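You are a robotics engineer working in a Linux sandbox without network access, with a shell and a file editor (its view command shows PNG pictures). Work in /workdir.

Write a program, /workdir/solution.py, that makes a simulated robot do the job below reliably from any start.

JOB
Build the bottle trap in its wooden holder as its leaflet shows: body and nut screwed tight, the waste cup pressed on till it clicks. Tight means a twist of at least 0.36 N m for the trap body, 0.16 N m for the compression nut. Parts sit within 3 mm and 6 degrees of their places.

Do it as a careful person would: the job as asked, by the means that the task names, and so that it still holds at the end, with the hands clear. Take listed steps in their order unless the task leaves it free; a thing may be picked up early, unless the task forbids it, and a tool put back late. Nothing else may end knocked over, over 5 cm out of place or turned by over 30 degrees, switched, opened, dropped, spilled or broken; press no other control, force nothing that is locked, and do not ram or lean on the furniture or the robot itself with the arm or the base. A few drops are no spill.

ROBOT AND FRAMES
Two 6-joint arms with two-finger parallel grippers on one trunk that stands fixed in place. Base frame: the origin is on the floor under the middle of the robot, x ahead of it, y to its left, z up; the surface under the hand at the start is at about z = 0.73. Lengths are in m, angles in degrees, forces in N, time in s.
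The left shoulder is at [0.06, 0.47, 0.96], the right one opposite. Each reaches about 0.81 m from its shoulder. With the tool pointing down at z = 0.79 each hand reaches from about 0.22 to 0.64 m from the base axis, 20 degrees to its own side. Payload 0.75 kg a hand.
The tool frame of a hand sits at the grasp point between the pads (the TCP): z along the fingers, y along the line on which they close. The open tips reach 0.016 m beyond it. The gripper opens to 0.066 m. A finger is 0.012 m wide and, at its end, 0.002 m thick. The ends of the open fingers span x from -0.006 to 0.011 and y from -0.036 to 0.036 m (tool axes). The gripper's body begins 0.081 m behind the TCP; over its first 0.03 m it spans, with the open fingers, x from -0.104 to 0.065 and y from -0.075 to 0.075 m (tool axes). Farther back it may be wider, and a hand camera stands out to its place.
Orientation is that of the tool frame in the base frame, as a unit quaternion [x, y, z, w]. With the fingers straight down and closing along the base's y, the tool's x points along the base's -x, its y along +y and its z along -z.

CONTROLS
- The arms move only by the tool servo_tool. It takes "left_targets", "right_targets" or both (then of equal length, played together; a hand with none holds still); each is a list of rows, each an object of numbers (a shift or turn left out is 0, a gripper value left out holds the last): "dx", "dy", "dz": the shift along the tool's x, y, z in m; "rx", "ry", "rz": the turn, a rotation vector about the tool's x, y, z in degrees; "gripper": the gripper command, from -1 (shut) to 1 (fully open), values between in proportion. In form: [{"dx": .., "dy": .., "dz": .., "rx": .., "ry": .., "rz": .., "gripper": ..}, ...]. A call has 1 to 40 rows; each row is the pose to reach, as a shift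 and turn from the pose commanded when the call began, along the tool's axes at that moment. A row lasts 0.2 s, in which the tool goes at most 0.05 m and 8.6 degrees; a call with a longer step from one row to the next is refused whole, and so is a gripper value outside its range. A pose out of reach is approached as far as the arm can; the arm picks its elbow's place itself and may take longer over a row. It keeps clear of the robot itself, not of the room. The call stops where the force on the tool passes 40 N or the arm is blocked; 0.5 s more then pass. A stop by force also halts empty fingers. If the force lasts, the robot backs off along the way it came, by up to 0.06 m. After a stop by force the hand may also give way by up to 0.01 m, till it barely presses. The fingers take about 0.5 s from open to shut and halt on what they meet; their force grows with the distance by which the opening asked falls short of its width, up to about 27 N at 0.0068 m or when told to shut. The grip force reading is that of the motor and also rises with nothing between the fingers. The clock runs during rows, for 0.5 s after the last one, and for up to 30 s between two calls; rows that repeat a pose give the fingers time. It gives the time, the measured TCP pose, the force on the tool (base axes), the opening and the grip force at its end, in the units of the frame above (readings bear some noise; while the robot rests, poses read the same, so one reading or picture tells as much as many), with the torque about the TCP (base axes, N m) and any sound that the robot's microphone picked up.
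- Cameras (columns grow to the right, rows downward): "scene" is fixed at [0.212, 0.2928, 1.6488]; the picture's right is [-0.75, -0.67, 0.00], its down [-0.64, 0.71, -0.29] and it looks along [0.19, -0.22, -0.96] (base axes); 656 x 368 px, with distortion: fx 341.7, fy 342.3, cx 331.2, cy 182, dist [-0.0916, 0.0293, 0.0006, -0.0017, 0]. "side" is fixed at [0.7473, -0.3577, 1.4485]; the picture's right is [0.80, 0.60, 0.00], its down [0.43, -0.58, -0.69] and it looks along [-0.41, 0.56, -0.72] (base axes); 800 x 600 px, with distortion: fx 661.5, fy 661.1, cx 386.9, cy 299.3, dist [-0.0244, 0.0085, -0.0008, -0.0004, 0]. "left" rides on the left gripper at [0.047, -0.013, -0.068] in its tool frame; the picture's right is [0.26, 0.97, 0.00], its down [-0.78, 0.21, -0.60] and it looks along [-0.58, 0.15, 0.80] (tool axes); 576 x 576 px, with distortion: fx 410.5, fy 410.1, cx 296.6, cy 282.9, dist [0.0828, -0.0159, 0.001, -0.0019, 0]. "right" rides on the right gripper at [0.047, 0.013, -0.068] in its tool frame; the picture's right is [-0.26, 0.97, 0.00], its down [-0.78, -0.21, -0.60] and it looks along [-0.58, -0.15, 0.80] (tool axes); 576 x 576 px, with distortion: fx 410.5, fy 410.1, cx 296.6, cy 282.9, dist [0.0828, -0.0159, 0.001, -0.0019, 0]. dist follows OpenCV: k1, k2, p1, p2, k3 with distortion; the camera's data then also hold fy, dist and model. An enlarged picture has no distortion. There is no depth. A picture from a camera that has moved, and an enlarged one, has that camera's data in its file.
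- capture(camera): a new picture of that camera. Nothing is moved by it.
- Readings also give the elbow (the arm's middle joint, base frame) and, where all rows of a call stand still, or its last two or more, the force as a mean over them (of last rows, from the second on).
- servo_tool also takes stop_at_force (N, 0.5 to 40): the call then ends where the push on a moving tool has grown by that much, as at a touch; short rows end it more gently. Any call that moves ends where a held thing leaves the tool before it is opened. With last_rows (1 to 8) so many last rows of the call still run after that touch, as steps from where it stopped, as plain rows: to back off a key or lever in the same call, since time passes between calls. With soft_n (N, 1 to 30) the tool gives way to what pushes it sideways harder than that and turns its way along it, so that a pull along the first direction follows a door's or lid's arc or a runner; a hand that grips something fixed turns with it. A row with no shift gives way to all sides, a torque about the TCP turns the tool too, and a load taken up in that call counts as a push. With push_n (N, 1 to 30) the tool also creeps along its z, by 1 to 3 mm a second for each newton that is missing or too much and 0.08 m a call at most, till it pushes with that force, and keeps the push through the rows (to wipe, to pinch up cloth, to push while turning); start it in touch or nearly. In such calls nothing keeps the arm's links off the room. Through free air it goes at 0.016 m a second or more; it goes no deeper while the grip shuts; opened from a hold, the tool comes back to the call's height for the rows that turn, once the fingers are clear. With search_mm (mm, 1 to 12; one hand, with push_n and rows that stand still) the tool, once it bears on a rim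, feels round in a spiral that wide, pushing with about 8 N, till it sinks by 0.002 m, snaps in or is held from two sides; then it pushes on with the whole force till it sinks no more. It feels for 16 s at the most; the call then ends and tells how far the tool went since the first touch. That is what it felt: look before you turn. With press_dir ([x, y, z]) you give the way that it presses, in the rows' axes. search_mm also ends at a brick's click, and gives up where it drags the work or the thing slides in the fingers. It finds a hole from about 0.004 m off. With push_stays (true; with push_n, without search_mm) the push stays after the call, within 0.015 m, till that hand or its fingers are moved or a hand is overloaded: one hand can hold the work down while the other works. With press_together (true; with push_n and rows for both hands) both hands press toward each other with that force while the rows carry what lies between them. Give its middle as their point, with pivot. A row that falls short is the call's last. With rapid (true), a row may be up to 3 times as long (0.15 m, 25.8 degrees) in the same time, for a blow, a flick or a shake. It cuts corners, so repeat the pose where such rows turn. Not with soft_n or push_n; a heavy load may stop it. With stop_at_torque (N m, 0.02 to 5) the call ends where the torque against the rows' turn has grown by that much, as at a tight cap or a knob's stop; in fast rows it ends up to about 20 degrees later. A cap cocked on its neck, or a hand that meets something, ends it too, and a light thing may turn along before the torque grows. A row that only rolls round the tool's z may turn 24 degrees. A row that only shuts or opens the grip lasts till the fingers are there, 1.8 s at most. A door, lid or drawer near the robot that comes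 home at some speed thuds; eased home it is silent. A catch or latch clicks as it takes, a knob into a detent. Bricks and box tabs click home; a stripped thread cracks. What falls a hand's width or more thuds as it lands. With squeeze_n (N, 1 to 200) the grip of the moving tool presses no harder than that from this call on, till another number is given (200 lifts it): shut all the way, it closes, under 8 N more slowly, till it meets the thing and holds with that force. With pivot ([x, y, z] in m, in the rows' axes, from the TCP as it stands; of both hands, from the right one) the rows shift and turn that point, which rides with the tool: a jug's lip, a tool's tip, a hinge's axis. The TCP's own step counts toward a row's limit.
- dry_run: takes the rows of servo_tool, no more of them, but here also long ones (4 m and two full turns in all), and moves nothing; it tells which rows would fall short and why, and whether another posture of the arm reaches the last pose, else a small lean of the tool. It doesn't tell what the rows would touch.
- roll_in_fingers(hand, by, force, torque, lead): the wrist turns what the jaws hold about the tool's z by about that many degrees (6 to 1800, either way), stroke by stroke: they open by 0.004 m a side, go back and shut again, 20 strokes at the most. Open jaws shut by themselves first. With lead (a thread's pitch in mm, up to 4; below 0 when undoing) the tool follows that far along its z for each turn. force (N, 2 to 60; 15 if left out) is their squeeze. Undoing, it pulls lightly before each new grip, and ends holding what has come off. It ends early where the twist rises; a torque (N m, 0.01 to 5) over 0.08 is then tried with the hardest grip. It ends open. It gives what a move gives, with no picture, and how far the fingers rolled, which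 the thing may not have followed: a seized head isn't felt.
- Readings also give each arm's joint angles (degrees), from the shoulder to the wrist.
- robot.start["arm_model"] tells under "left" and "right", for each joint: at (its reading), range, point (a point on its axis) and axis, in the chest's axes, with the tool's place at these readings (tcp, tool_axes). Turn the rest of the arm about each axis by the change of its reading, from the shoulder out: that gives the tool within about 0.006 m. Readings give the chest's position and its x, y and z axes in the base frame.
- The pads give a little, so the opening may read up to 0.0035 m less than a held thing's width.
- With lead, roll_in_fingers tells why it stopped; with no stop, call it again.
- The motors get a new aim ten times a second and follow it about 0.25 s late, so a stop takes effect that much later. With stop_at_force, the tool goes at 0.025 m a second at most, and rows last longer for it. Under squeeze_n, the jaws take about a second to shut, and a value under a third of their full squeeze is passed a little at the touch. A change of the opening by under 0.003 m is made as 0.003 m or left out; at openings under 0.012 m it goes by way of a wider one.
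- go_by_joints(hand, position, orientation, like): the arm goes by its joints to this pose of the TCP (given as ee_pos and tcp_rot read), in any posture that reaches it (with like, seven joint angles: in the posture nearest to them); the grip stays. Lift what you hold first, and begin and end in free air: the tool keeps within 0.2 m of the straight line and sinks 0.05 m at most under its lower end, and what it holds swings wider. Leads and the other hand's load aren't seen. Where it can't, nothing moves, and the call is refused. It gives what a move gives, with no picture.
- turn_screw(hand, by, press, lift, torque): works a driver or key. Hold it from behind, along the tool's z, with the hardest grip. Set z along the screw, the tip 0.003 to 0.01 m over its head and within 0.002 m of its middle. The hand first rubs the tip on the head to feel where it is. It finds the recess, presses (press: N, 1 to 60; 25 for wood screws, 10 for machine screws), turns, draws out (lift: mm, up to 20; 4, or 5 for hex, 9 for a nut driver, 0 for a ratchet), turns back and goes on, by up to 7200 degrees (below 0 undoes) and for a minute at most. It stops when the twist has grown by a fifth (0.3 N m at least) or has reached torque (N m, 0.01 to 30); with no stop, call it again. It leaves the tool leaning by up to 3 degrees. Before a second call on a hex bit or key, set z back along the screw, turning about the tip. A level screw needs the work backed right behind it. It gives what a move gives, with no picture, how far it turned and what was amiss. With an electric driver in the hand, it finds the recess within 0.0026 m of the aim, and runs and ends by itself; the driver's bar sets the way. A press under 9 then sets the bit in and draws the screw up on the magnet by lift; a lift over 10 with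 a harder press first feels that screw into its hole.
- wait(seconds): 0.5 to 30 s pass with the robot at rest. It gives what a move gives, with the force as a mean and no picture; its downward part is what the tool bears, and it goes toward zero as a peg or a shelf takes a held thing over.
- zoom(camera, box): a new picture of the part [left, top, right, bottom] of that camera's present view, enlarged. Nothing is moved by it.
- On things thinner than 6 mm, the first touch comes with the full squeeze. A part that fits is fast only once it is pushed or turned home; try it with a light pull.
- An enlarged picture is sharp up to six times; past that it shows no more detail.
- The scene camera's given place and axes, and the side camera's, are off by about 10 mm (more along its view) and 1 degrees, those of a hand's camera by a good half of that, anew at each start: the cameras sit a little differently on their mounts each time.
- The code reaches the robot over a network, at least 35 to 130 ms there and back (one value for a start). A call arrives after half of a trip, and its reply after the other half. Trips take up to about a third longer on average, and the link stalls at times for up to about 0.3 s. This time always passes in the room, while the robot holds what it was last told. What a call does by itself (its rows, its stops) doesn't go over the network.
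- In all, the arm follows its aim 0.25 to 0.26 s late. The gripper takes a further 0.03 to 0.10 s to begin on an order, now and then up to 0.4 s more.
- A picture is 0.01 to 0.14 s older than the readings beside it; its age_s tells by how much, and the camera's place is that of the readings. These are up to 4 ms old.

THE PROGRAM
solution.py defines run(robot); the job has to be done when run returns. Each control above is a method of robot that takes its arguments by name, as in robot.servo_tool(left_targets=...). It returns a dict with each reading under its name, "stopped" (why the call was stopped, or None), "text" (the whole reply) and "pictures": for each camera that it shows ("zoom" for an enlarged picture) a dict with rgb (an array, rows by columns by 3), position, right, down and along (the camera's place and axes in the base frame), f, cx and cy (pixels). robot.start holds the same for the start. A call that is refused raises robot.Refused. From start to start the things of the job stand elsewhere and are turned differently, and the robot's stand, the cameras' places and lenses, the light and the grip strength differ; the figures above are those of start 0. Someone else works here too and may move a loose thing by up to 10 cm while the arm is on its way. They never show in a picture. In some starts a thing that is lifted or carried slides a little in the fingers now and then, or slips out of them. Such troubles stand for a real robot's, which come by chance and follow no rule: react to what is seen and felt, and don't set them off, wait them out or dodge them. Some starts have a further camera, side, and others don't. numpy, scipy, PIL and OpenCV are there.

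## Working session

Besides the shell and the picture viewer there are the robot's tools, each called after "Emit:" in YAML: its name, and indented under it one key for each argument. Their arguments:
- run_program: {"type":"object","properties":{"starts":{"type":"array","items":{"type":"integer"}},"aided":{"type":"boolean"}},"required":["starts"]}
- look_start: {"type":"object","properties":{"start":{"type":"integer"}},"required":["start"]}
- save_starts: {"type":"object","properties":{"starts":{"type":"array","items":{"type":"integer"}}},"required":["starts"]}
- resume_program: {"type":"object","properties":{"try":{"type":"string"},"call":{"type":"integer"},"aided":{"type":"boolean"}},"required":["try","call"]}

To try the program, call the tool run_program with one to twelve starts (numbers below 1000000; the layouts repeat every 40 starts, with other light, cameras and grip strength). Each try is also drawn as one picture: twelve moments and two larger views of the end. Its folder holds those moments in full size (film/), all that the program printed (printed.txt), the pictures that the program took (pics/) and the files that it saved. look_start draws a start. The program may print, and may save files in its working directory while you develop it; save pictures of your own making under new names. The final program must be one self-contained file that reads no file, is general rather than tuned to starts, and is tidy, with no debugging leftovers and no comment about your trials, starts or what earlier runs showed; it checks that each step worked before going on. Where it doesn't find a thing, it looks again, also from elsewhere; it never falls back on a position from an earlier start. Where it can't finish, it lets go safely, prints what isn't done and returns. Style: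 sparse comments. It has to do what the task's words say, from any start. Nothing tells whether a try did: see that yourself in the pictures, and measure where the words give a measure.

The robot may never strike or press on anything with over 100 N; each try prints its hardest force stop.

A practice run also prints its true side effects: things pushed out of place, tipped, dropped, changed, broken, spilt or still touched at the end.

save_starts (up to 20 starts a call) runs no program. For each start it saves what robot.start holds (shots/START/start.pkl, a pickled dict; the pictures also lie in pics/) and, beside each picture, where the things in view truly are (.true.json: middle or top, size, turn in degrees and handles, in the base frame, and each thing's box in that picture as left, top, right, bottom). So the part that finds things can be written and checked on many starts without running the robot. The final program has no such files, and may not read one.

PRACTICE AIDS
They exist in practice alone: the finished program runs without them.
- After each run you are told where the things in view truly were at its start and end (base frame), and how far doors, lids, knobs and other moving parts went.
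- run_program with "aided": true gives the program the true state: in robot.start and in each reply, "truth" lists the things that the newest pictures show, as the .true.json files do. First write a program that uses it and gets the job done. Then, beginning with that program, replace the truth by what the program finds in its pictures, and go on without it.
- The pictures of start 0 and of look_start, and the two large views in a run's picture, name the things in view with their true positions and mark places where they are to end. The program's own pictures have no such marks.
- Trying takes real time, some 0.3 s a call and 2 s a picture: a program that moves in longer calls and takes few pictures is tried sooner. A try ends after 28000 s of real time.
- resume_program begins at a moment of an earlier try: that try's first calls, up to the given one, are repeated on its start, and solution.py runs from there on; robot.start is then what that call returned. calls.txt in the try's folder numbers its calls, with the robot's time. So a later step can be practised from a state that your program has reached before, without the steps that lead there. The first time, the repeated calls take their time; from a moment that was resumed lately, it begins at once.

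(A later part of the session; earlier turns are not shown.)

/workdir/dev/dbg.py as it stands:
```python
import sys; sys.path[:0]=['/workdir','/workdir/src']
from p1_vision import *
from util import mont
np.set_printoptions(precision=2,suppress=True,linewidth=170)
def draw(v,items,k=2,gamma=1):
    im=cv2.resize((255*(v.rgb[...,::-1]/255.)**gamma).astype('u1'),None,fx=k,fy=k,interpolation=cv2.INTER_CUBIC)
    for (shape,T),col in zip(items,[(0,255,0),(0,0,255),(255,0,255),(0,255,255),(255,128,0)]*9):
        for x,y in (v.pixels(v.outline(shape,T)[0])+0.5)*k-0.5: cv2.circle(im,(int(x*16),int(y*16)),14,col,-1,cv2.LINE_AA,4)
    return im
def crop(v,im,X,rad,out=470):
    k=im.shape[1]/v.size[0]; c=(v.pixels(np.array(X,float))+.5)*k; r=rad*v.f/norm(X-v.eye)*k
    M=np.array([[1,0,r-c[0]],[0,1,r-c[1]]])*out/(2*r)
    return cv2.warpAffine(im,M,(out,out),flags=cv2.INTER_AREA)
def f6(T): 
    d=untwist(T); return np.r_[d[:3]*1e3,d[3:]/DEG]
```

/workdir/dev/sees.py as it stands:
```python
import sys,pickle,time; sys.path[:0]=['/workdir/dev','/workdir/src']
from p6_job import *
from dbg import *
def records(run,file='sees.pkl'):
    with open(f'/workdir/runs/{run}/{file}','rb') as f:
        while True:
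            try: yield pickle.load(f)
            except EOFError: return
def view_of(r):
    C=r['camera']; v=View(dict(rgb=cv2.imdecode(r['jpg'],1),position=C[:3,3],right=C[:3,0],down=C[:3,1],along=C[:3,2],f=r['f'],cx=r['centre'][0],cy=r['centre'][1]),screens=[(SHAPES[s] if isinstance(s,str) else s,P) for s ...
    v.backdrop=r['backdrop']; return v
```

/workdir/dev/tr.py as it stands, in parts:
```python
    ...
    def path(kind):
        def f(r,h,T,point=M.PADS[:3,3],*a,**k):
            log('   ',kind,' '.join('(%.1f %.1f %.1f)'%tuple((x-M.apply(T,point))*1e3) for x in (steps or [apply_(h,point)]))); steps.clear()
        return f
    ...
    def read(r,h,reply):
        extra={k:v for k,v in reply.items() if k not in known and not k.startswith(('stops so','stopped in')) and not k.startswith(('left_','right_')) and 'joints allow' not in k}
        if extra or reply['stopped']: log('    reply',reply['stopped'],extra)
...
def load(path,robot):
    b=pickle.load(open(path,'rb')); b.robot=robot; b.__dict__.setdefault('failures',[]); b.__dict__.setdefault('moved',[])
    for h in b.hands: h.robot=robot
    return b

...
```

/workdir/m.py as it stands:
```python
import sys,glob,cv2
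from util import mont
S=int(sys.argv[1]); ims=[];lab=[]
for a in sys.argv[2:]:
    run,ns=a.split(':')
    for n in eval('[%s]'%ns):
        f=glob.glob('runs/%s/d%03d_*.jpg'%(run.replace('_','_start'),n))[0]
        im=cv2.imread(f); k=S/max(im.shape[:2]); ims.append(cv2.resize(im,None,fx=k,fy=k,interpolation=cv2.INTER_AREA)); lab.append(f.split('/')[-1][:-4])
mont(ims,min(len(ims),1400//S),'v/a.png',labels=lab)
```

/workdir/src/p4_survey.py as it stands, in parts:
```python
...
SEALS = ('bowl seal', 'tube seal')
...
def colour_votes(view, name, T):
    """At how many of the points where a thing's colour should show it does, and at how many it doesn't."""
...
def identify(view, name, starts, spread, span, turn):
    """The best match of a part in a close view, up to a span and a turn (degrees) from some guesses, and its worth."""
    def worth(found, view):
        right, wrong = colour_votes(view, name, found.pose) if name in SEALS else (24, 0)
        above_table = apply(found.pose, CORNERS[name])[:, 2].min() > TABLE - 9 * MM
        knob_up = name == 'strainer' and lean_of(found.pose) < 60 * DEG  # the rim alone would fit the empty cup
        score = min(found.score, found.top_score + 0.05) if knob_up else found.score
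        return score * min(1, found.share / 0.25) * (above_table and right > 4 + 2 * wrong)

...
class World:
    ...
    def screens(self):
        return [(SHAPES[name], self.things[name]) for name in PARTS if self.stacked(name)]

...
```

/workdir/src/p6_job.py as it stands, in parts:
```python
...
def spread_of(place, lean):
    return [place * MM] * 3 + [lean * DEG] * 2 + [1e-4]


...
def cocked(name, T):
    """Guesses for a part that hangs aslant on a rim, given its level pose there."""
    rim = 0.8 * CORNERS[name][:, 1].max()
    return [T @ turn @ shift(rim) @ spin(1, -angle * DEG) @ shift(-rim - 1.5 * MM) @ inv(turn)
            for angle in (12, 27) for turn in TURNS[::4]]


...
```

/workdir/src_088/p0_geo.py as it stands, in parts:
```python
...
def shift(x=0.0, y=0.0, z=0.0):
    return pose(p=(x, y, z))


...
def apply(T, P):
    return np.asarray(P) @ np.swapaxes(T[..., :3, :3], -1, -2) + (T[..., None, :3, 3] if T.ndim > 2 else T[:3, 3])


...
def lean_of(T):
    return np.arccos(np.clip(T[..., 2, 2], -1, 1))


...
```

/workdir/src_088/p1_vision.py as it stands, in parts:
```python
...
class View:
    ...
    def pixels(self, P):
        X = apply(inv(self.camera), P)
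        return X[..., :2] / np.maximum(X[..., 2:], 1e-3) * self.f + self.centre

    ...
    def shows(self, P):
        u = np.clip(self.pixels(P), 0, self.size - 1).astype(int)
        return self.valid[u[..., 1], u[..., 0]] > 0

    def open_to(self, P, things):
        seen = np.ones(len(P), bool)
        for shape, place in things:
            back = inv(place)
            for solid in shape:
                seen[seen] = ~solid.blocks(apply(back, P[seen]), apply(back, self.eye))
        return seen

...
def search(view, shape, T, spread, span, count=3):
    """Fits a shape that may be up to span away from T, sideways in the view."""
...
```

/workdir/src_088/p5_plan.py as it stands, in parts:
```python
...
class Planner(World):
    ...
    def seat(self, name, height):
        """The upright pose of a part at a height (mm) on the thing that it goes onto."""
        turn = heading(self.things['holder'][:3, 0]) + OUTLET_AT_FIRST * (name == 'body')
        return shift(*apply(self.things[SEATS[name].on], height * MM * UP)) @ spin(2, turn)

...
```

```bash
cd /workdir && sed -n 140,373p src/p1_vision.py; grep -l "see FAIL \(spot\|check_load\) bowl seal 0.[789]" runs/0[6-9]*/log.txt
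```

```text
                     ((-0.5, side * y, 16), (7.8, side * y, 16)),
                     ((8.7, side * (y + 2.3), 15.1), (13.1, side * (y + 12.2), -7.3))]
    return [Block([], segments)]


def finger_solids(width):
    """The fingers with some margin, for what they hide."""
    y = width / MM / 2
    return [Block([(x, side * (y + out), z) for z, xs, outs in ((18, (-2.5, 10), (-1.2, 3)), (-42, (-24, 22), (4, 32)))
                   for x in xs for out in outs]) for side in (-1, 1)]


OUTLET = shift(z=40 * MM) @ spin(1, np.pi / 2)
SHAPES = {
    'holder': [prism(oblong(54.95, 54.95), 0, 8), prism(hexagon(23.74), 10, 24, solid=False),
               Lathe([(0, 8), (41.8, 8), (41.8, 24), (0, 24)], [(41.8, 8), (41.8, 24)])]
    + [Moved(disc(3.6, 8, 8.5), shift(x * MM, y * MM)) for x, y in oblong(45, 45)],
    'bowl': [Lathe([(0, 20.7), (27.15, 20.7), (27.15, 39.9), (29.1, 39.9), (29.1, 43.9), (24.5, 43.9), (24.5, 59),
                    (23.4, 60), (21, 60), (21, 22), (0, 22)],
                   [(27.15, 20.7), (29.1, 39.9), (29.1, 43.9), (24.5, 43.9), (24.5, 59), (23.4, 60), (21, 60),
                    (21, 22)]),
             prism(hexagon(23.2), 0, 20.7, 'bv')],
    'bowl seal': ring(25.2, 29.5, 4),
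    'body': [Lathe([(26.1, 0), (29, 0), (29.6, 1), (29.6, 14), (29.3, 14), (29.3, 60), (26.2, 64.9), (20.9, 64.9),
                    (20.9, 79), (20, 80), (17.8, 80), (16.8, 79), (16.8, 60), (26.1, 60)],
                   [(26.1, 0), (29.1, 0.1), (29.6, 14), (29.3, 60), (26.2, 64.9), (20.8, 64.9), (20, 80), (17.8, 80),
                    (16.8, 79)]),
             Moved(Lathe([(15, 27), (17.55, 27), (17.55, 51.1), (17, 52.1), (15, 52.1)], [(17, 52.1), (15, 52.1)]),
                   OUTLET)],
    'tube': [Lathe([(12.9, 0), (16, 0), (16, 65.4), (19.9, 65.4), (19.9, 67.8), (16, 67.8), (16, 104), (15.2, 105),
                    (12.9, 105)],
                   [(15.9, 0.3), (16.1, 65.3), (19.8, 65.3), (19.9, 67.6), (16, 68), (16, 104), (15.2, 105),
                    (12.9, 105)])],
    'tube seal': ring(16.4, 20.5, 6),
    'nut': [Lathe([(22.4, 0), (26.6, 0), (26.6, 23.3), (26.1, 24), (17.3, 24), (16.7, 23.4), (16.7, 20.7),
                   (22.4, 20.7)],
                  [(22.4, 0), (26.6, 0), (26.6, 20.2), (26.2, 23.7), (17.3, 24), (16.7, 23.4), (16.7, 20.7)])],
    'cup': [Lathe([(16, 0), (19.5, 0), (19.5, 15), (27.9, 21), (27.9, 36), (30, 37), (30, 39), (25.9, 39), (24.9, 38),
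                   (24.9, 23), (12, 19), (16, 17)],
                  [(16, 0), (19.5, 0), (19.5, 15), (27.9, 21), (30, 39), (25.9, 39), (24.9, 38), (24.9, 23)])],
    'strainer': [Lathe([(0, 0), (21, 0), (23.5, 2.5), (23.5, 8.65), (2.9, 8.65), (2.9, 19.1), (6.85, 19.1),
                        (6.85, 27.8), (5.5, 28.8), (0, 28.8)],
                       [(21, 0), (23.5, 2.5), (23.5, 8.65), (6.85, 19.1), (5.5, 28.8)])],
    'seal rest': [prism(oblong(35, 70), 0, 6), prism(oblong(12, 70), 6, 14)],
    'tube stand': [prism(oblong(30, 30), 0, 10), disc(11.5, 10, 34)],
    'soap tank': [Lathe([(0, 0), (20.6, 0), (23.3, 12), (23.3, 38), (19.1, 41), (13, 41), (13, 45.5), (10, 45.5),
                         (10, 41), (0, 41)], [(19.1, 41), (13, 45.5), (10, 45.5)])],
    'drip dish': [Lathe([(0, 0), (37, 0), (37, 16), (31, 16), (31, 4), (0, 4)], [(37, 16), (31, 16), (31, 4)])],
    'bristle head': [disc(28, 0, 28), disc(11.5, 28, 39)],
    'tank cap': [disc(13.5, 0, 18)],
    'leaflet': [Block([(x, y, z) for x, z in ((0, 0), (193, 0), (96.5, 265)) for y in (-212, 212)])],
}
CORNERS = {name: np.vstack([solid.corners() for solid in shape]) for name, shape in SHAPES.items()}
MIDDLE = {name: (P.min(0) + P.max(0)) / 2 for name, P in CORNERS.items()}
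RADIUS = {name: norm(P - MIDDLE[name], axis=1).max() for name, P in CORNERS.items()}


# ------------------------------------------------------------------ vision

class View:
    """An undistorted picture, its camera's pose, and the things (shape, pose) that may hide others in it."""

    def __init__(self, picture, camera=None, screens=()):
        given = Rotation.from_matrix(np.c_[picture['right'], picture['down'], picture['along']]).as_matrix()
        self.given = pose(given, picture['position'])
        self.camera = self.given if camera is None else camera
        self.screens = list(screens)
        self.f, self.centre, rgb = float(picture['f']), np.array([picture['cx'], picture['cy']]), picture['rgb']
        self.size = np.array(rgb.shape[1::-1])
        self.valid = picture.get('valid', np.ones(rgb.shape[:2], np.uint8))
        if 'dist' in picture:
            lens, plain = (np.array([[self.f, 0, self.centre[0]], [0, fy, self.centre[1]], [0, 0, 1]])
                           for fy in (picture['fy'], self.f))
            maps = cv2.initUndistortRectifyMap(lens, np.array(picture['dist'], float), None, plain,
                                               rgb.shape[1::-1], cv2.CV_32FC1)
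            rgb = cv2.remap(rgb, *maps, cv2.INTER_CUBIC, borderMode=cv2.BORDER_REPLICATE)
            self.valid = cv2.remap(self.valid, *maps, cv2.INTER_NEAREST)
        self.valid = cv2.erode(self.valid, np.ones((7, 7), np.uint8), borderValue=0)
        self.rgb = rgb

    @property
    def eye(self):
        return self.camera[:3, 3]

    def shrunk(self, f):
        """The same view with a focal length of f pixels at the most."""
        size = np.round(self.size * min(1, f / self.f)).astype(int)
        scale, (right, down, along) = size[0] / self.size[0], self.camera[:3, :3].T
        rgb, valid = (cv2.resize(image, tuple(size.tolist()), interpolation=cv2.INTER_AREA)
                      for image in (self.rgb, self.valid))
        cx, cy = (self.centre + 0.5) * scale - 0.5
        view = View(dict(rgb=rgb, valid=valid, position=self.eye, right=right, down=down, along=along, f=self.f * scale,
                         cx=cx, cy=cy), screens=self.screens)
        view.backdrop = self.backdrop
        return view

    @cached_property
    def tones(self):
        """Lightness, redness and greenness, on a log scale."""
        tones = cv2.GaussianBlur(self.rgb.astype(np.float32), (0, 0), 0.8)
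        tones += 25
        return cv2.transform(np.log(tones, out=tones), np.array([[1 / 3, 1 / 3, 1 / 3], [1, 0, -1], [-0.5, 1, -0.5]]))

    @cached_property
    def ridges(self):
        """For each of twelve directions, a blurred map of the edges that run that way."""
        tones = cv2.GaussianBlur(self.tones, (0, 0), 0.9)
        gx, gy = cv2.Sobel(tones, -1, 1, 0) / 8, cv2.Sobel(tones, -1, 0, 1) / 8
        xx, xy, yy = (gx * gx).sum(2), (gx * gy).sum(2), (gy * gy).sum(2)
        maps = np.zeros((12,) + xx.shape, np.float32)
        for k, angle in enumerate(np.arange(12, dtype=np.float32) * np.pi / 12):
            c, s = np.cos(angle), np.sin(angle)
            across = xx * s * s - 2 * xy * s * c + yy * c * c
            edge = self.valid * across / (across + 12 * (xx + yy - across) + 0.015 ** 2)
            maps[k] = cv2.GaussianBlur(cv2.dilate(edge, np.ones((3, 3))), (0, 0), 1.5)
        return maps

    @cached_property
    def backdrop(self):
        return np.median(self.tones[::4, ::4][self.valid[::4, ::4] > 0], 0)

    def directions(self, P, D):
        return np.round(heading(self.pixels(P + 1e-4 * D) - self.pixels(P)) / np.pi * 12).astype(int) % 12

    def pixels(self, P):
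        X = apply(inv(self.camera), P)
        return X[..., :2] / np.maximum(X[..., 2:], 1e-3) * self.f + self.centre

    def rays(self, pixels):
        uv = (np.asarray(pixels) - self.centre) / self.f
        return unit(np.concatenate([uv, np.ones_like(uv[..., :1])], -1)) @ self.camera[:3, :3].T

    def shows(self, P):
        u = np.clip(self.pixels(P), 0, self.size - 1).astype(int)
        return self.valid[u[..., 1], u[..., 0]] > 0

    def open_to(self, P, things):
        seen = np.ones(len(P), bool)
        for shape, place in things:
            back = inv(place)
            for solid in shape:
                seen[seen] = ~solid.blocks(apply(back, P[seen]), apply(back, self.eye))
        return seen

    def outline(self, shape, T, spacing=5):
        """Points and tangents of the edges of a thing that this view shows, and their share of those facing it."""
        eye = apply(inv(T), self.eye)
        step = max(spacing * norm(eye) / self.f, 0.8 * MM)
        P, D = (np.vstack(column) for column in zip(*(solid.edges(eye, step) for solid in shape)))
        P, D = apply(T, P), D @ T[:3, :3].T
        facing = self.open_to(P, [(shape, T)])
        seen = facing & self.shows(P)
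        seen[seen] = self.open_to(P[seen], self.screens)
        return P[seen], D[seen], seen.sum() / max(facing.sum(), 1)

    def scan(self, P, D, reach):
        """Looks across each edge point: the pixel shift per metre, the offsets of edges found, and their strengths."""
        u = self.pixels(P)
        tangent = unit(self.pixels(P + 1e-4 * D) - u)
        normal = np.c_[-tangent[:, 1], tangent[:, 0]]
        steps = np.arange(-reach - 1, reach + 1.01, 0.5)
        profile = 0
        for aside in (-2, 0, 2):
            at = (u[:, None] + normal[:, None] * steps[:, None] + aside * tangent[:, None]).astype(np.float32)
            profile += cv2.remap(self.tones, at[..., 0], at[..., 1], cv2.INTER_CUBIC, borderMode=cv2.BORDER_REPLICATE)
        slope = norm(profile[:, 2:] - profile[:, :-2], axis=2) / 3
        a, b, c = slope[:, :-2], slope[:, 1:-1], slope[:, 2:]
        peak = (b > a) & (b >= c)
        offsets = steps[2:-2] + np.where(peak, 0.25 * (a - c) / np.minimum(a - 2 * b + c, -1e-9), 0)
        X = apply(inv(self.camera), P)
        gain = np.c_[normal, -(normal * X[:, :2]).sum(1) / X[:, 2]] * self.f / X[:, 2:] @ self.camera[:3, :3].T
        return gain, offsets, peak * b ** 2 / (b ** 2 + 0.02 ** 2)


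Fit = namedtuple('Fit', 'pose score top_score count share information')


def fit(view, shape, T, spread, reaches=(12, 5, 3)):
    """Moves a shape onto the edges in a view. spread: how unsure its pose is, as a twist in its own axes."""
    prior, stiffness = T, np.diag(np.array(spread, float) ** -2)
    for reach in reaches:
        P, D, share = view.outline(shape, T)
        if not len(P):
            return Fit(T, 0.0, 0.0, 0, 0.0, np.zeros((6, 6)))
        gain, offsets, strength = view.scan(P, D, reach)
        gain = gain @ T[:3, :3]
        J = np.c_[gain, np.cross(apply(inv(T), P), gain)]
        so_far, d = untwist(inv(prior) @ T), np.zeros(6)
        for blur in np.geomspace(reach / 2, max(0.6, reach / 6), 8):
            gaps = offsets - (J @ d)[:, None]
            votes = strength * np.exp(-0.5 * (gaps / blur) ** 2)
            total = votes.sum(1)
            weighted = J.T * (0.3 * total / (total + 0.2) / blur ** 2)
            pull = weighted @ ((votes * gaps).sum(1) / (total + 1e-12))
            d += np.linalg.solve(weighted @ J + stiffness, pull - stiffness @ (so_far + d))
        T = T @ twist(d)
    leeway = np.maximum(1, 0.15 * MM * norm(gain, axis=1))[:, None]
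    hits = (strength * np.exp(-0.5 * ((offsets - (J @ d)[:, None]) / leeway) ** 2)).max(1)
    ways = np.cos((view.directions(P, D)[:, None] - np.arange(12)) * np.pi / 12) ** 2 + 0.01
    weakest = (hits @ ways / np.maximum(ways.sum(0), 0.15 * len(hits))).min()  # one straight edge alone is no match
    heights = P @ T[:3, 2]
    top = heights >= (heights.min() + heights.max()) / 2
    return Fit(T, min(hits.mean(), weakest + 0.08), hits[top].mean(), len(hits), share, weighted @ J)


def peaks(votes, count, apart):
    votes = votes.copy()
    for _ in range(count):
        y, x = np.unravel_index(votes.argmax(), votes.shape)
        cv2.circle(votes, (int(x), int(y)), apart, 0, -1)
        yield x, y


def slide(view, shape, T, span):
    """How well a shape's outline matches the picture at each shift of up to span, and the outline's middle."""
    P, D, _ = view.outline(shape, T, 6)
    radius = int(span * view.f / norm(T[:3, 3] - view.eye)) + 2
    votes = np.zeros((2 * radius + 1, 2 * radius + 1), np.float32)
    if len(P) < 8:
        return votes, T[:3, 3]
    ridges = np.pad(view.ridges, [(0, 0), (radius, radius), (radius, radius)])
    for k, (x, y) in zip(view.directions(P, D), np.round(view.pixels(P)).astype(int)):
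        votes += ridges[k, y:y + 2 * radius + 1, x:x + 2 * radius + 1]
    return votes / len(P), P.mean(0)


def search(view, shape, T, spread, span, count=3):
    """Fits a shape that may be up to span away from T, sideways in the view."""
    votes, middle = slide(view, shape, T, span)
    sight, starts = middle - view.eye, [T]
    for peak in peaks(votes, count * bool(votes.any()), 8):
        ray = view.rays(view.pixels(middle) + peak - len(votes) // 2)
        starts.append(shift(*ray * norm(sight) - sight) @ T)
    return max((fit(view, shape, S, spread) for S in starts), key=lambda found: found.score)
runs/071_start14/log.txt
runs/075_start45/log.txt
runs/076_start41/log.txt
runs/090_start62/log.txt
```

```bash
cd /workdir && cat > t70.py <<'E'
import sys,glob,os; sys.path[:0]=['dev','src']
from sees import *
from multiprocessing import Pool
np.set_printoptions(precision=2,suppress=True,linewidth=200)
def tones(v,name,T):
    (radius, z, ranges), a = SKINS[name], np.arange(24) * np.pi / 12
    P = apply(T, np.c_[radius * np.cos(a), radius * np.sin(a), 0 * a + z] * MM)
    x, y = v.pixels(P[v.shows(P) & v.open_to(P, v.screens)]).round().astype(int).T
    return (v.tones[y, x] - v.backdrop)[:, :2]
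def job(run):
    out=[]
    for r in records(run):
        if r['name']!='bowl seal' or r['caller'] not in('spot','check_load','examine'): continue
        v=view_of(r); T=r['T']
        if T is None:
            if r['caller']=='examine': continue
            T=max((search(v,SHAPES[r['name']],S,r['args'][0],r['args'][1]) for S in r['starts'][:3]),key=lambda f:f.score)
            if T.score<0.7: continue
            T=T.pose
        t=tones(v,r['name'],T)
        out.append((run,r['n'],r['caller'],r['T'] is not None,t,v.backdrop))
    return out
runs=[os.path.basename(os.path.dirname(f)) for f in sorted(glob.glob('runs/0[7-9]*/sees.pkl'))]
with Pool(8) as p: R=sum(p.map(job,runs),[])
pickle.dump(R,open('/tmp/tones.pkl','wb'))
print(len(runs),len(R))
for run,n,c,ok,t,b in R:
    right=((t[:,0]<-0.1)&(t[:,1]>-0.55)&(t[:,1]<-0.11)).sum(); wrong=len(t)-right
    if right-2*wrong<9: print(run,n,c,ok,right,wrong,'backdrop',b,'\n  L',t[:,0],'\n  R',t[:,1])
E
timeout 550 python t70.py
```

```text
42 347
071_start14 10 check_load True 8 0 backdrop [ 4.82  0.18 -0.01] 
  L [-0.83 -0.21 -0.21 -0.24 -0.34 -0.75 -0.97 -1.05] 
  R [-0.16 -0.16 -0.14 -0.16 -0.16 -0.2  -0.24 -0.26]
071_start14 13 check_load True 8 0 backdrop [ 4.82  0.18 -0.01] 
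  L [-0.9  -0.22 -0.21 -0.24 -0.33 -0.74 -1.05 -1.12] 
  R [-0.2  -0.14 -0.14 -0.14 -0.14 -0.19 -0.27 -0.29]
071_start14 19 check_load False 6 0 backdrop [ 4.82  0.18 -0.01] 
  L [-0.12 -0.15 -0.23 -0.64 -0.94 -1.02] 
  R [-0.16 -0.17 -0.13 -0.19 -0.24 -0.3 ]
072_start52 22 examine True 10 1 backdrop [4.66 0.36 0.02] 
  L [ 0.21 -0.49 -0.6  -0.7  -0.71 -0.69 -0.68 -0.69 -0.71 -0.65 -0.64] 
  R [-0.34 -0.41 -0.41 -0.4  -0.45 -0.42 -0.43 -0.43 -0.39 -0.42 -0.4 ]
075_start45 16 examine True 0 2 backdrop [ 4.78  0.35 -0.02] 
  L [0.67 0.41] 
  R [-0.28 -0.27]
075_start45 17 spot True 2 0 backdrop [4.71 0.41 0.01] 
  L [-0.39 -0.42] 
  R [-0.38 -0.38]
075_start45 19 examine True 3 1 backdrop [4.71 0.41 0.01] 
  L [-0.67  0.35 -0.29 -0.3 ] 
  R [-0.35 -0.31 -0.32 -0.33]
075_start45 25 examine True 1 0 backdrop [4.71 0.41 0.01] 
  L [-0.5] 
  R [-0.33]
075_start45 26 examine True 0 0 backdrop [4.71 0.41 0.01] 
  L [] 
  R []
075_start45 27 examine True 2 0 backdrop [4.71 0.41 0.01] 
  L [-0.38 -0.31] 
  R [-0.29 -0.25]
075_start45 37 examine True 0 0 backdrop [4.71 0.41 0.01] 
  L [] 
  R []
075_start45 39 examine True 7 3 backdrop [ 4.78  0.35 -0.02] 
  L [-0.97 -0.88 -0.05 -0.1  -0.09 -0.12 -0.25 -0.94 -0.94 -0.93] 
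  R [-0.3  -0.33 -0.13 -0.1  -0.13 -0.12 -0.23 -0.29 -0.31 -0.32]
075_start45 43 examine True 0 0 backdrop [4.71 0.41 0.01] 
  L [] 
  R []
075_start45 45 examine True 6 5 backdrop [ 4.78  0.35 -0.02] 
  L [-1.02 -0.95  0.37  0.09 -0.14 -0.08 -0.1   0.04 -1.03 -0.99 -0.98] 
  R [-0.29 -0.33 -0.24 -0.19 -0.1  -0.13 -0.15 -0.24 -0.31 -0.31 -0.29]
082_start90 9 check_load True 7 0 backdrop [ 4.69  0.19 -0.02] 
  L [-0.54 -0.66 -0.75 -0.75 -0.77 -0.89 -0.89] 
  R [-0.18 -0.2  -0.21 -0.22 -0.25 -0.28 -0.29]
082_start90 10 check_load True 7 0 backdrop [ 4.69  0.19 -0.02] 
  L [-0.57 -0.73 -0.62 -0.8  -0.91 -0.96 -0.92] 
  R [-0.18 -0.19 -0.18 -0.25 -0.26 -0.27 -0.26]
082_start90 11 check_load True 7 0 backdrop [ 4.69  0.19 -0.02] 
  L [-0.54 -0.67 -0.56 -0.76 -0.77 -0.89 -0.86] 
  R [-0.18 -0.18 -0.18 -0.24 -0.25 -0.29 -0.26]
085_start69 10 check_load True 10 1 backdrop [ 4.55  0.45 -0.01] 
  L [-0.84 -0.58 -0.35 -0.39 -0.43 -0.44 -0.46 -0.43 -0.44 -0.49 -0.69] 
  R [-0.59 -0.43 -0.42 -0.39 -0.41 -0.41 -0.42 -0.43 -0.42 -0.42 -0.5 ]
085_start69 11 check_load True 10 1 backdrop [ 4.55  0.45 -0.01] 
  L [-0.87 -0.59 -0.39 -0.42 -0.44 -0.46 -0.47 -0.47 -0.47 -0.5  -0.75] 
  R [-0.58 -0.41 -0.41 -0.39 -0.39 -0.41 -0.42 -0.39 -0.42 -0.42 -0.52]
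085_start69 13 check_load True 10 1 backdrop [ 4.55  0.45 -0.01] 
  L [-0.78 -0.51 -0.3  -0.32 -0.37 -0.37 -0.36 -0.35 -0.39 -0.39 -0.63] 
  R [-0.56 -0.43 -0.4  -0.42 -0.39 -0.42 -0.4  -0.42 -0.42 -0.42 -0.46]
085_start69 15 check_load True 10 1 backdrop [ 4.55  0.45 -0.01] 
  L [-0.89 -0.59 -0.36 -0.41 -0.44 -0.44 -0.46 -0.46 -0.45 -0.47 -0.73] 
  R [-0.58 -0.43 -0.42 -0.41 -0.42 -0.42 -0.42 -0.41 -0.42 -0.42 -0.48]
090_start62 6 spot False 12 6 backdrop [4.46 0.33 0.02] 
  L [-0.55 -0.44 -0.28 -0.14 -0.11 -0.09 -0.08 -0.06 -0.06 -0.05 -0.05 -0.12 -0.32 -0.58 -0.57 -0.56 -0.57 -0.58] 
  R [-0.45 -0.34 -0.37 -0.38 -0.37 -0.33 -0.35 -0.36 -0.36 -0.35 -0.35 -0.35 -0.37 -0.46 -0.43 -0.43 -0.43 -0.43]
090_start62 9 spot False 12 6 backdrop [4.46 0.33 0.02] 
  L [-0.    0.   -0.01 -0.01 -0.11 -0.31 -0.54 -0.61 -0.59 -0.63 -0.67 -0.72 -0.69 -0.74 -0.56 -0.19 -0.06 -0.01] 
  R [-0.35 -0.33 -0.35 -0.35 -0.35 -0.37 -0.42 -0.43 -0.43 -0.44 -0.44 -0.47 -0.44 -0.47 -0.43 -0.37 -0.35 -0.35]
090_start62 27 check_load False 5 7 backdrop [4.46 0.33 0.02] 
  L [-0.56 -0.42 -0.16 -0.09 -0.07 -0.08 -0.04 -0.04 -0.04 -0.05 -0.28 -0.55] 
  R [-0.43 -0.39 -0.33 -0.35 -0.35 -0.36 -0.33 -0.34 -0.35 -0.33 -0.37 -0.43]
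090_start62 28 check_load False 8 4 backdrop [4.46 0.33 0.02] 
  L [-0.6  -0.4  -0.21 -0.13 -0.11 -0.1  -0.07 -0.07 -0.07 -0.09 -0.33 -0.56] 
  R [-0.4  -0.32 -0.36 -0.36 -0.35 -0.35 -0.34 -0.34 -0.36 -0.34 -0.38 -0.44]
090_start62 33 spot False 12 6 backdrop [4.46 0.33 0.02] 
  L [ 0.02  0.04  0.04  0.03 -0.01 -0.09 -0.17 -0.35 -0.53 -0.53 -0.55 -0.62 -0.63 -0.65 -0.63 -0.57 -0.4  -0.17] 
  R [-0.35 -0.34 -0.35 -0.37 -0.34 -0.35 -0.36 -0.37 -0.42 -0.42 -0.43 -0.43 -0.46 -0.46 -0.47 -0.46 -0.34 -0.38]
```

```bash
cd /workdir && cat > t71.py <<'E'
import sys,glob,os; sys.path[:0]=['dev','src']
from sees import *
from multiprocessing import Pool
np.set_printoptions(precision=2,suppress=True,linewidth=200)
def tones(v,name,T):
    (radius, z, ranges), a = SKINS[name], np.arange(24) * np.pi / 12
    P = apply(T, np.c_[radius * np.cos(a), radius * np.sin(a), 0 * a + z] * MM)
    x, y = v.pixels(P[v.shows(P) & v.open_to(P, v.screens)]).round().astype(int).T
    return (v.tones[y, x] - v.backdrop)[:, :2]
def job(run):
    out=[]
    for r in records(run):
        if r['name']=='bowl' and r['caller']=='examine' and r['T'] is not None:
            v=view_of(r); v.screens.append((SHAPES['bowl'],r['T']))
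            out.append((run,r['n'],tones(v,'bowl seal',r['T']@shift(z=43.8*MM)),v.backdrop))
    return out
runs=[os.path.basename(os.path.dirname(f)) for f in sorted(glob.glob('runs/0[7-9]*/sees.pkl'))]
with Pool(8) as p: R=sum(p.map(job,runs),[])
print(len(R))
for run,n,t,b in sorted(R,key=lambda r:np.percentile(r[2][:,0],70))[:10]: print(run,n,b,'L',np.sort(t[:,0]))
P=pickle.load(open('/tmp/tones.pkl','rb'))
print('positives')
for run,n,c,ok,t,b in sorted([p for p in P if len(p[4])>5],key=lambda r:-np.percentile(r[4][:,0],70))[:16]: print(run,n,c,b,'L',np.sort(t[:,0]))
print(np.sort(np.unique([round(float(p[5][0]),2) for p in P])))
print('R range',np.percentile(np.concatenate([p[4][:,1] for p in P]),[0.1,1,5,50,95,99,99.9]))
E
timeout 550 python t71.py
```

```text
81
088_start67 6 [ 4.73  0.27 -0.  ] L [-0.35 -0.31 -0.2  -0.18 -0.18 -0.14 -0.1  -0.08 -0.08 -0.06 -0.03 -0.03  0.    0.15]
071_start15 12 [ 4.68  0.44 -0.02] L [-0.12 -0.05 -0.05 -0.05 -0.05 -0.02  0.01  0.02  0.03  0.03  0.06  0.23  0.35]
085_start68 6 [ 4.61  0.37 -0.  ] L [-0.28 -0.25 -0.24 -0.22 -0.21 -0.16  0.    0.04  0.06  0.09  0.1   0.11  0.17  0.22]
079_start55 12 [4.59 0.33 0.01] L [0.02 0.07 0.08 0.08 0.09 0.09 0.09 0.09 0.1  0.11 0.14 0.16 0.34]
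074_start44 31 [4.77 0.32 0.  ] L [-0.29 -0.26 -0.18 -0.05 -0.    0.05  0.08  0.14  0.14  0.17  0.18  0.19  0.19  0.19]
074_start44 16 [4.77 0.32 0.  ] L [-0.27 -0.23 -0.18 -0.13 -0.11  0.01  0.08  0.11  0.16  0.2   0.22  0.23  0.23  0.24]
088_start62 6 [ 4.61  0.42 -0.  ] L [-0.18 -0.14 -0.13 -0.1  -0.1  -0.06  0.05  0.12  0.19  0.23  0.28  0.29  0.31  0.33]
074_start44 12 [4.77 0.32 0.  ] L [-1.   -0.5  -0.45 -0.36 -0.27 -0.16 -0.03  0.2   0.23  0.24  0.28  0.31  0.38  0.38]
089_start68 6 [ 4.61  0.37 -0.  ] L [-0.09  0.03  0.04  0.12  0.15  0.17  0.23  0.24  0.25  0.26  0.27  0.27  0.27]
075_start41 10 [ 4.68  0.35 -0.01] L [-0.35 -0.32 -0.27 -0.24 -0.23 -0.21 -0.06  0.08  0.09  0.25  0.31  0.37  0.41  0.43]
positives
090_start62 27 check_load [4.46 0.33 0.02] L [-0.56 -0.55 -0.42 -0.28 -0.16 -0.09 -0.08 -0.07 -0.05 -0.04 -0.04 -0.04]
090_start62 9 spot [4.46 0.33 0.02] L [-0.74 -0.72 -0.69 -0.67 -0.63 -0.61 -0.59 -0.56 -0.54 -0.31 -0.19 -0.11 -0.06 -0.01 -0.01 -0.01 -0.    0.  ]
075_start45 45 examine [ 4.78  0.35 -0.02] L [-1.03 -1.02 -0.99 -0.98 -0.95 -0.14 -0.1  -0.08  0.04  0.09  0.37]
090_start62 6 spot [4.46 0.33 0.02] L [-0.58 -0.58 -0.57 -0.57 -0.56 -0.55 -0.44 -0.32 -0.28 -0.14 -0.12 -0.11 -0.09 -0.08 -0.06 -0.06 -0.05 -0.05]
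090_start62 28 check_load [4.46 0.33 0.02] L [-0.6  -0.56 -0.4  -0.33 -0.21 -0.13 -0.11 -0.1  -0.09 -0.07 -0.07 -0.07]
090_start62 33 spot [4.46 0.33 0.02] L [-0.65 -0.63 -0.63 -0.62 -0.57 -0.55 -0.53 -0.53 -0.4  -0.35 -0.17 -0.17 -0.09 -0.01  0.02  0.03  0.04  0.04]
075_start45 39 examine [ 4.78  0.35 -0.02] L [-0.97 -0.94 -0.94 -0.93 -0.88 -0.25 -0.12 -0.1  -0.09 -0.05]
071_start14 20 check_load [ 4.82  0.18 -0.01] L [-0.97 -0.9  -0.75 -0.65 -0.25 -0.15 -0.12 -0.12 -0.11]
071_start14 17 check_load [ 4.82  0.18 -0.01] L [-1.02 -0.96 -0.81 -0.68 -0.26 -0.18 -0.14 -0.14 -0.14]
090_start62 5 spot [4.46 0.33 0.02] L [-0.64 -0.63 -0.62 -0.61 -0.61 -0.61 -0.59 -0.54 -0.54 -0.5  -0.5  -0.5  -0.39 -0.36 -0.26 -0.22 -0.17 -0.16 -0.16 -0.16 -0.15 -0.15 -0.15 -0.14]
075_start41 20 examine [ 4.5   0.43 -0.  ] L [-0.95 -0.95 -0.94 -0.94 -0.94 -0.93 -0.92 -0.92 -0.91 -0.89 -0.88 -0.88 -0.88 -0.18 -0.18 -0.18 -0.18 -0.18 -0.16 -0.15 -0.12 -0.11 -0.08 -0.07]
071_start14 19 check_load [ 4.82  0.18 -0.01] L [-1.02 -0.94 -0.64 -0.23 -0.15 -0.12]
090_start62 26 spot [4.46 0.33 0.02] L [-0.72 -0.61 -0.61 -0.6  -0.59 -0.58 -0.56 -0.49 -0.36 -0.34 -0.22 -0.21 -0.19 -0.18 -0.15 -0.14 -0.12 -0.11]
072_start42 14 check_load [ 4.64  0.4  -0.01] L [-0.85 -0.77 -0.68 -0.55 -0.41 -0.29 -0.28 -0.24 -0.22 -0.2  -0.19 -0.18 -0.17]
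076_start41 14 spot [ 4.5   0.43 -0.  ] L [-0.68 -0.68 -0.67 -0.6  -0.59 -0.58 -0.56 -0.55 -0.25 -0.24 -0.2  -0.16 -0.14  0.04]
090_start62 10 examine [4.46 0.33 0.02] L [-0.38 -0.35 -0.32 -0.31 -0.29 -0.29 -0.28 -0.28 -0.27 -0.27 -0.26 -0.26 -0.25 -0.25 -0.25 -0.25 -0.25 -0.24 -0.24 -0.24 -0.23 -0.23 -0.23 -0.22]
[4.46 4.49 4.5  4.52 4.53 4.55 4.59 4.61 4.62 4.63 4.64 4.65 4.66 4.67 4.68 4.69 4.71 4.73 4.74 4.78 4.82 4.84]
R range [-0.55 -0.48 -0.45 -0.37 -0.19 -0.15 -0.13]
```

```bash
cd /workdir && cat > t72.py <<'E'
import sys,glob,os; sys.path[:0]=['dev','src']
from sees import *
from multiprocessing import Pool
np.set_printoptions(precision=2,suppress=True,linewidth=200)
def job(run):
    out=[]
    for r in records(run):
        for below,name in(('bowl','bowl seal'),('tube','tube seal')):
          if r['name']==below and r['caller']=='examine' and r['T'] is not None and lean_of(r['T'])<.1:
            v=view_of(r); v.screens.append((SHAPES[below],r['T'])); seat=SEATS[name]
            level=[r['T']@shift(z=z*MM) for z in np.linspace(seat.home, seat.mouth, int(seat.mouth - seat.home) // 4 + 2)]
            fs=[fit(v,SHAPES[name],search(v,SHAPES[name],T,spread_of(2,4),3*MM,2).pose,spread_of(2,4),(4,3)) for T in level+cocked(name,level[-1])]
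            fs=[f for f in fs if f.share>0.25]
            f=max(fs,key=lambda f:f.score)
            out.append((name,run,r['n'],round(f.score,2),f.count,round(f.share,2),colour_votes(v,name,f.pose)))
    return out
runs=[os.path.basename(os.path.dirname(f)) for f in sorted(glob.glob('runs/0[7-9]*/sees.pkl'))]
with Pool(8) as p: R=sum(p.map(job,runs),[])
for name in SEALS:
    for r in sorted([r for r in R if r[0]==name],key=lambda r:-r[3])[:8]: print(r)
E
timeout 570 python t72.py
```

```text
('bowl seal', '071_start14', 6, np.float64(0.89), 138, np.float64(0.27), (np.int64(0), np.int64(0)))
('bowl seal', '072_start40', 1, np.float64(0.86), 172, np.float64(0.28), (np.int64(0), np.int64(0)))
('bowl seal', '072_start44', 1, np.float64(0.85), 169, np.float64(0.27), (np.int64(0), np.int64(0)))
('bowl seal', '075_start43', 1, np.float64(0.85), 168, np.float64(0.27), (np.int64(0), np.int64(0)))
('bowl seal', '085_start69', 1, np.float64(0.84), 172, np.float64(0.28), (np.int64(0), np.int64(0)))
('bowl seal', '071_start15', 7, np.float64(0.83), 164, np.float64(0.26), (np.int64(0), np.int64(0)))
('bowl seal', '072_start42', 4, np.float64(0.83), 147, np.float64(0.27), (np.int64(0), np.int64(0)))
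('bowl seal', '082_start94', 6, np.float64(0.83), 140, np.float64(0.28), (np.int64(0), np.int64(0)))
('tube seal', '072_start52', 38, np.float64(0.73), 90, np.float64(0.48), (np.int64(0), np.int64(0)))
('tube seal', '089_start62', 22, np.float64(0.73), 53, np.float64(0.25), (np.int64(0), np.int64(1)))
('tube seal', '079_start50', 35, np.float64(0.72), 73, np.float64(0.39), (np.int64(0), np.int64(4)))
('tube seal', '074_start44', 65, np.float64(0.71), 98, np.float64(0.52), (np.int64(0), np.int64(7)))
('tube seal', '082_start94', 53, np.float64(0.7), 80, np.float64(0.42), (np.int64(0), np.int64(2)))
('tube seal', '071_start14', 67, np.float64(0.68), 116, np.float64(0.56), (np.int64(0), np.int64(0)))
('tube seal', '079_start55', 43, np.float64(0.68), 114, np.float64(0.6), (np.int64(0), np.int64(9)))
('tube seal', '082_start130', 31, np.float64(0.67), 75, np.float64(0.4), (np.int64(0), np.int64(3)))
```

```bash
cd /workdir && python - <<'E'
p='src/p4_survey.py'; s=open(p).read()
old="""        right, wrong = colour_votes(view, name, found.pose) if name in SEALS else (24, 0)
"""
new="""        right, wrong = colour_votes(view, name, found.pose) if name in SEALS else (24, 0)
        wrong *= found.score < 0.78 or found.share < 0.4  # on a clear match, pale patches are sheen
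"""
assert old in s; open(p,'w').write(s.replace(old,new))
E
cat > t73.py <<'E'
import sys,glob,os; sys.path[:0]=['dev','src']
from sees import *
from multiprocessing import Pool
np.set_printoptions(precision=2,suppress=True,linewidth=200)
def job(run):
    out=[]
    for r in records(run):
        if r['name'] in SEALS and r['T'] is None and len(r['starts'])<40:
            v=view_of(r); T,w=identify(v,r['name'],r['starts'],r['args'][0],r['args'][1],6)
            if w>0.4: out.append(('was failed',run,r['n'],r['name'],r['caller'],round(w,2)))
        for below,name in(('bowl','bowl seal'),('tube','tube seal')):
          if r['name']==below and r['caller']=='examine' and r['T'] is not None and lean_of(r['T'])<.1:
            v=view_of(r); v.screens.append((SHAPES[below],r['T'])); seat=SEATS[name]
            level=[r['T']@shift(z=z*MM) for z in np.linspace(seat.home, seat.mouth, int(seat.mouth - seat.home) // 4 + 2)]
            T,w=identify(v,name,level+cocked(name,level[-1]),spread_of(2,4),3*MM,42)
            if w>0.3: out.append(('negative',run,r['n'],name,round(w,2)))
    return out
runs=[os.path.basename(os.path.dirname(f)) for f in sorted(glob.glob('runs/0[7-9]*/sees.pkl'))]
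with Pool(8) as p: R=sum(p.map(job,runs,1),[])
for r in R: print(r)
E
timeout 570 python t73.py
```

```text
('was failed', '071_start14', 19, 'bowl seal', 'check_load', np.float64(0.83))
('was failed', '071_start14', 20, 'bowl seal', 'check_load', np.float64(0.86))
('was failed', '075_start45', 36, 'bowl seal', 'examine', np.float64(0.67))
('was failed', '076_start41', 8, 'bowl seal', 'spot', np.float64(0.61))
('was failed', '076_start41', 11, 'bowl seal', 'spot', np.float64(0.65))
('was failed', '076_start41', 12, 'bowl seal', 'examine', np.float64(0.62))
('was failed', '076_start41', 28, 'bowl seal', 'check_load', np.float64(0.64))
('was failed', '089_start61', 267, 'tube seal', 'spot', np.float64(0.56))
('was failed', '089_start62', 38, 'tube seal', 'examine', np.float64(0.55))
('was failed', '089_start63', 38, 'tube seal', 'spot', np.float64(0.86))
('was failed', '089_start63', 40, 'tube seal', 'spot', np.float64(0.82))
('was failed', '089_start63', 44, 'tube seal', 'examine', np.float64(0.5))
('was failed', '089_start63', 45, 'tube seal', 'examine', np.float64(0.49))
('was failed', '089_start63', 142, 'tube seal', 'spot', np.float64(0.84))
('was failed', '089_start63', 146, 'tube seal', 'examine', np.float64(0.58))
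('was failed', '089_start63', 148, 'tube seal', 'examine', np.float64(0.53))
('was failed', '089_start63', 150, 'tube seal', 'spot', np.float64(0.53))
('was failed', '089_start63', 151, 'tube seal', 'examine', np.float64(0.52))
('was failed', '089_start63', 175, 'tube seal', 'spot', np.float64(0.84))
('was failed', '090_start62', 6, 'bowl seal', 'spot', np.float64(0.85))
('was failed', '090_start62', 9, 'bowl seal', 'spot', np.float64(0.83))
('was failed', '090_start62', 27, 'bowl seal', 'check_load', np.float64(0.92))
('was failed', '090_start62', 28, 'bowl seal', 'check_load', np.float64(0.87))
('was failed', '090_start62', 33, 'bowl seal', 'spot', np.float64(0.78))
```

```bash
cd /workdir && python m.py 400 089_63:38,40,44,142,146,175 && cat > t74.py <<'E'
import sys,glob,os; sys.path[:0]=['dev','src']
from sees import *
np.set_printoptions(precision=2,suppress=True,linewidth=200)
def tones(v,name,T):
    (radius, z, ranges), a = SKINS[name], np.arange(24) * np.pi / 12
    P = apply(T, np.c_[radius * np.cos(a), radius * np.sin(a), 0 * a + z] * MM)
    x, y = v.pixels(P[v.shows(P) & v.open_to(P, v.screens)]).round().astype(int).T
    return (v.tones[y, x] - v.backdrop)[:, :2]
for r in records('089_start63'):
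    if r['n'] in (38,40,44,142,146,175):
        v=view_of(r); T,w=identify(v,r['name'],r['starts'],r['args'][0],r['args'][1],6); t=tones(v,r['name'],T)
        print(r['n'],w,v.backdrop,lean_of(T)/DEG,T[:3,3],'\n',t[:,0],'\n',t[:,1])
E
python t74.py
```

```text
38 0.8632778970944767 [ 4.74  0.36 -0.02] 3.7383116580222797 [ 0.42 -0.12  0.87] 
 [-0.54 -0.54 -0.5  -0.48 -0.42 -0.36 -0.33 -0.39 -0.61 -0.6  -0.65 -0.63] 
 [-0.9  -0.93 -0.86 -0.83 -0.89 -0.95 -0.95 -0.98 -0.9  -0.85 -0.87 -0.79]
40 0.8221164899733708 [ 4.74  0.36 -0.02] 1.9492156710724604 [ 0.42 -0.12  0.87] 
 [-0.23 -0.34 -0.46 -0.6  -0.69 -0.71 -0.69 -0.7  -0.68 -0.69 -0.64 -0.63] 
 [-0.91 -0.96 -0.91 -0.84 -0.81 -0.83 -0.83 -0.8  -0.85 -0.86 -0.79 -0.85]
44 0.4971747362328063 [ 4.74  0.36 -0.02] 4.0407284332473985 [ 0.42 -0.11  0.89] 
 [-0.59 -0.25  0.01  0.05 -0.18 -0.31 -0.28] 
 [-0.89 -1.03 -1.06 -1.06 -1.04 -1.04 -0.77]
142 0.8434461209163681 [ 4.74  0.36 -0.02] 3.1821036125259927 [ 0.42 -0.12  0.87] 
 [-0.18 -0.27 -0.37 -0.54 -0.61 -0.61 -0.58 -0.62 -0.59 -0.53 -0.58 -0.56] 
 [-0.93 -0.97 -0.92 -0.9  -0.85 -0.81 -0.83 -0.84 -0.84 -0.88 -0.82 -0.85]
146 0.5791746687582628 [ 4.74  0.36 -0.02] 10.308626247960337 [ 0.42 -0.12  0.88] 
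 [ 0.01 -0.56 -0.45 -0.02  0.04  0.1   0.11  0.09  0.05] 
 [ 0.11 -0.49 -0.95 -1.11 -1.07 -1.06 -1.04 -1.04 -1.12]
175 0.8430013569101449 [ 4.74  0.36 -0.02] 4.240175507854522 [ 0.42 -0.12  0.87] 
 [-0.26 -0.36 -0.51 -0.68 -0.67 -0.67 -0.68 -0.66 -0.67 -0.63 -0.61 -0.6  -0.21] 
 [-0.95 -0.92 -0.9  -0.89 -0.85 -0.83 -0.88 -0.79 -0.87 -0.79 -0.8  -0.74 -0.25]
```

View /workdir/v/a.png

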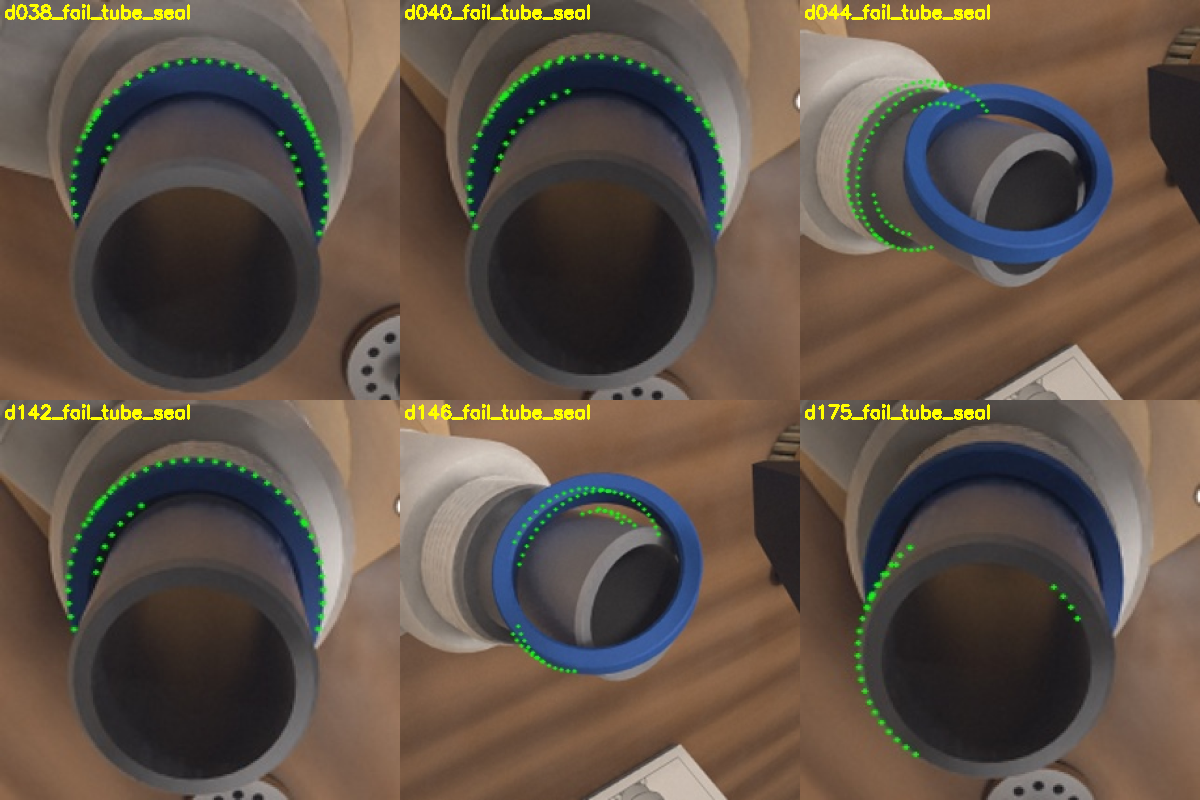

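```bash
cd /workdir && grep -n -B6 -A3 "#38$" runs/089_start63/log.txt | cut -c1-200; ls /tmp/src_088; diff /tmp/src_088/p4_survey.py src/p4_survey.py; diff /tmp/src_088/p6_job.py src/p6_job.py; ls runs/089_start63/*.py dev/
```

```text
158-survey missing {'tube seal'} t=761 c=489
159-seek tube seal t=761 c=489
160-  see examine tube seal d [ 0.8  0.7  0.1 -0.1  0.2 -0. ] at [ 422.9 -117.6  869.6] lean 0.2 0.88 237 sh 0.55 #37 col 15/1
161-  inspect tube seal [67.9  1.1  0. ] t=771 c=507
162-  sought tube seal True t=771 c=507
163-take tube seal right w 41 lean 0 [-42.4  37.1  67.1  -4.   75.1  -1.8] t=771 c=507
164:  see FAIL spot tube seal 0.85 56 #38
165-   !! take: the tube seal is not where it was
166-checkpoint trouble510 call 510
167-let go [None, None]
runs/089_start63/solution.py

dev/:
__pycache__
base.py
blind.py
bundle.py
cyc.py
dbg.py
dims.py
drop.py
ed.py
ex.py
full.py
mem.py
mos.py
over.py
plot.py
res.py
ring.py
scout.py
sees.py
tr.py
vis0.pyls: cannot access '/tmp/src_088': No such file or directory
diff: /tmp/src_088/p4_survey.py: No such file or directory
diff: /tmp/src_088/p6_job.py: No such file or directory
```

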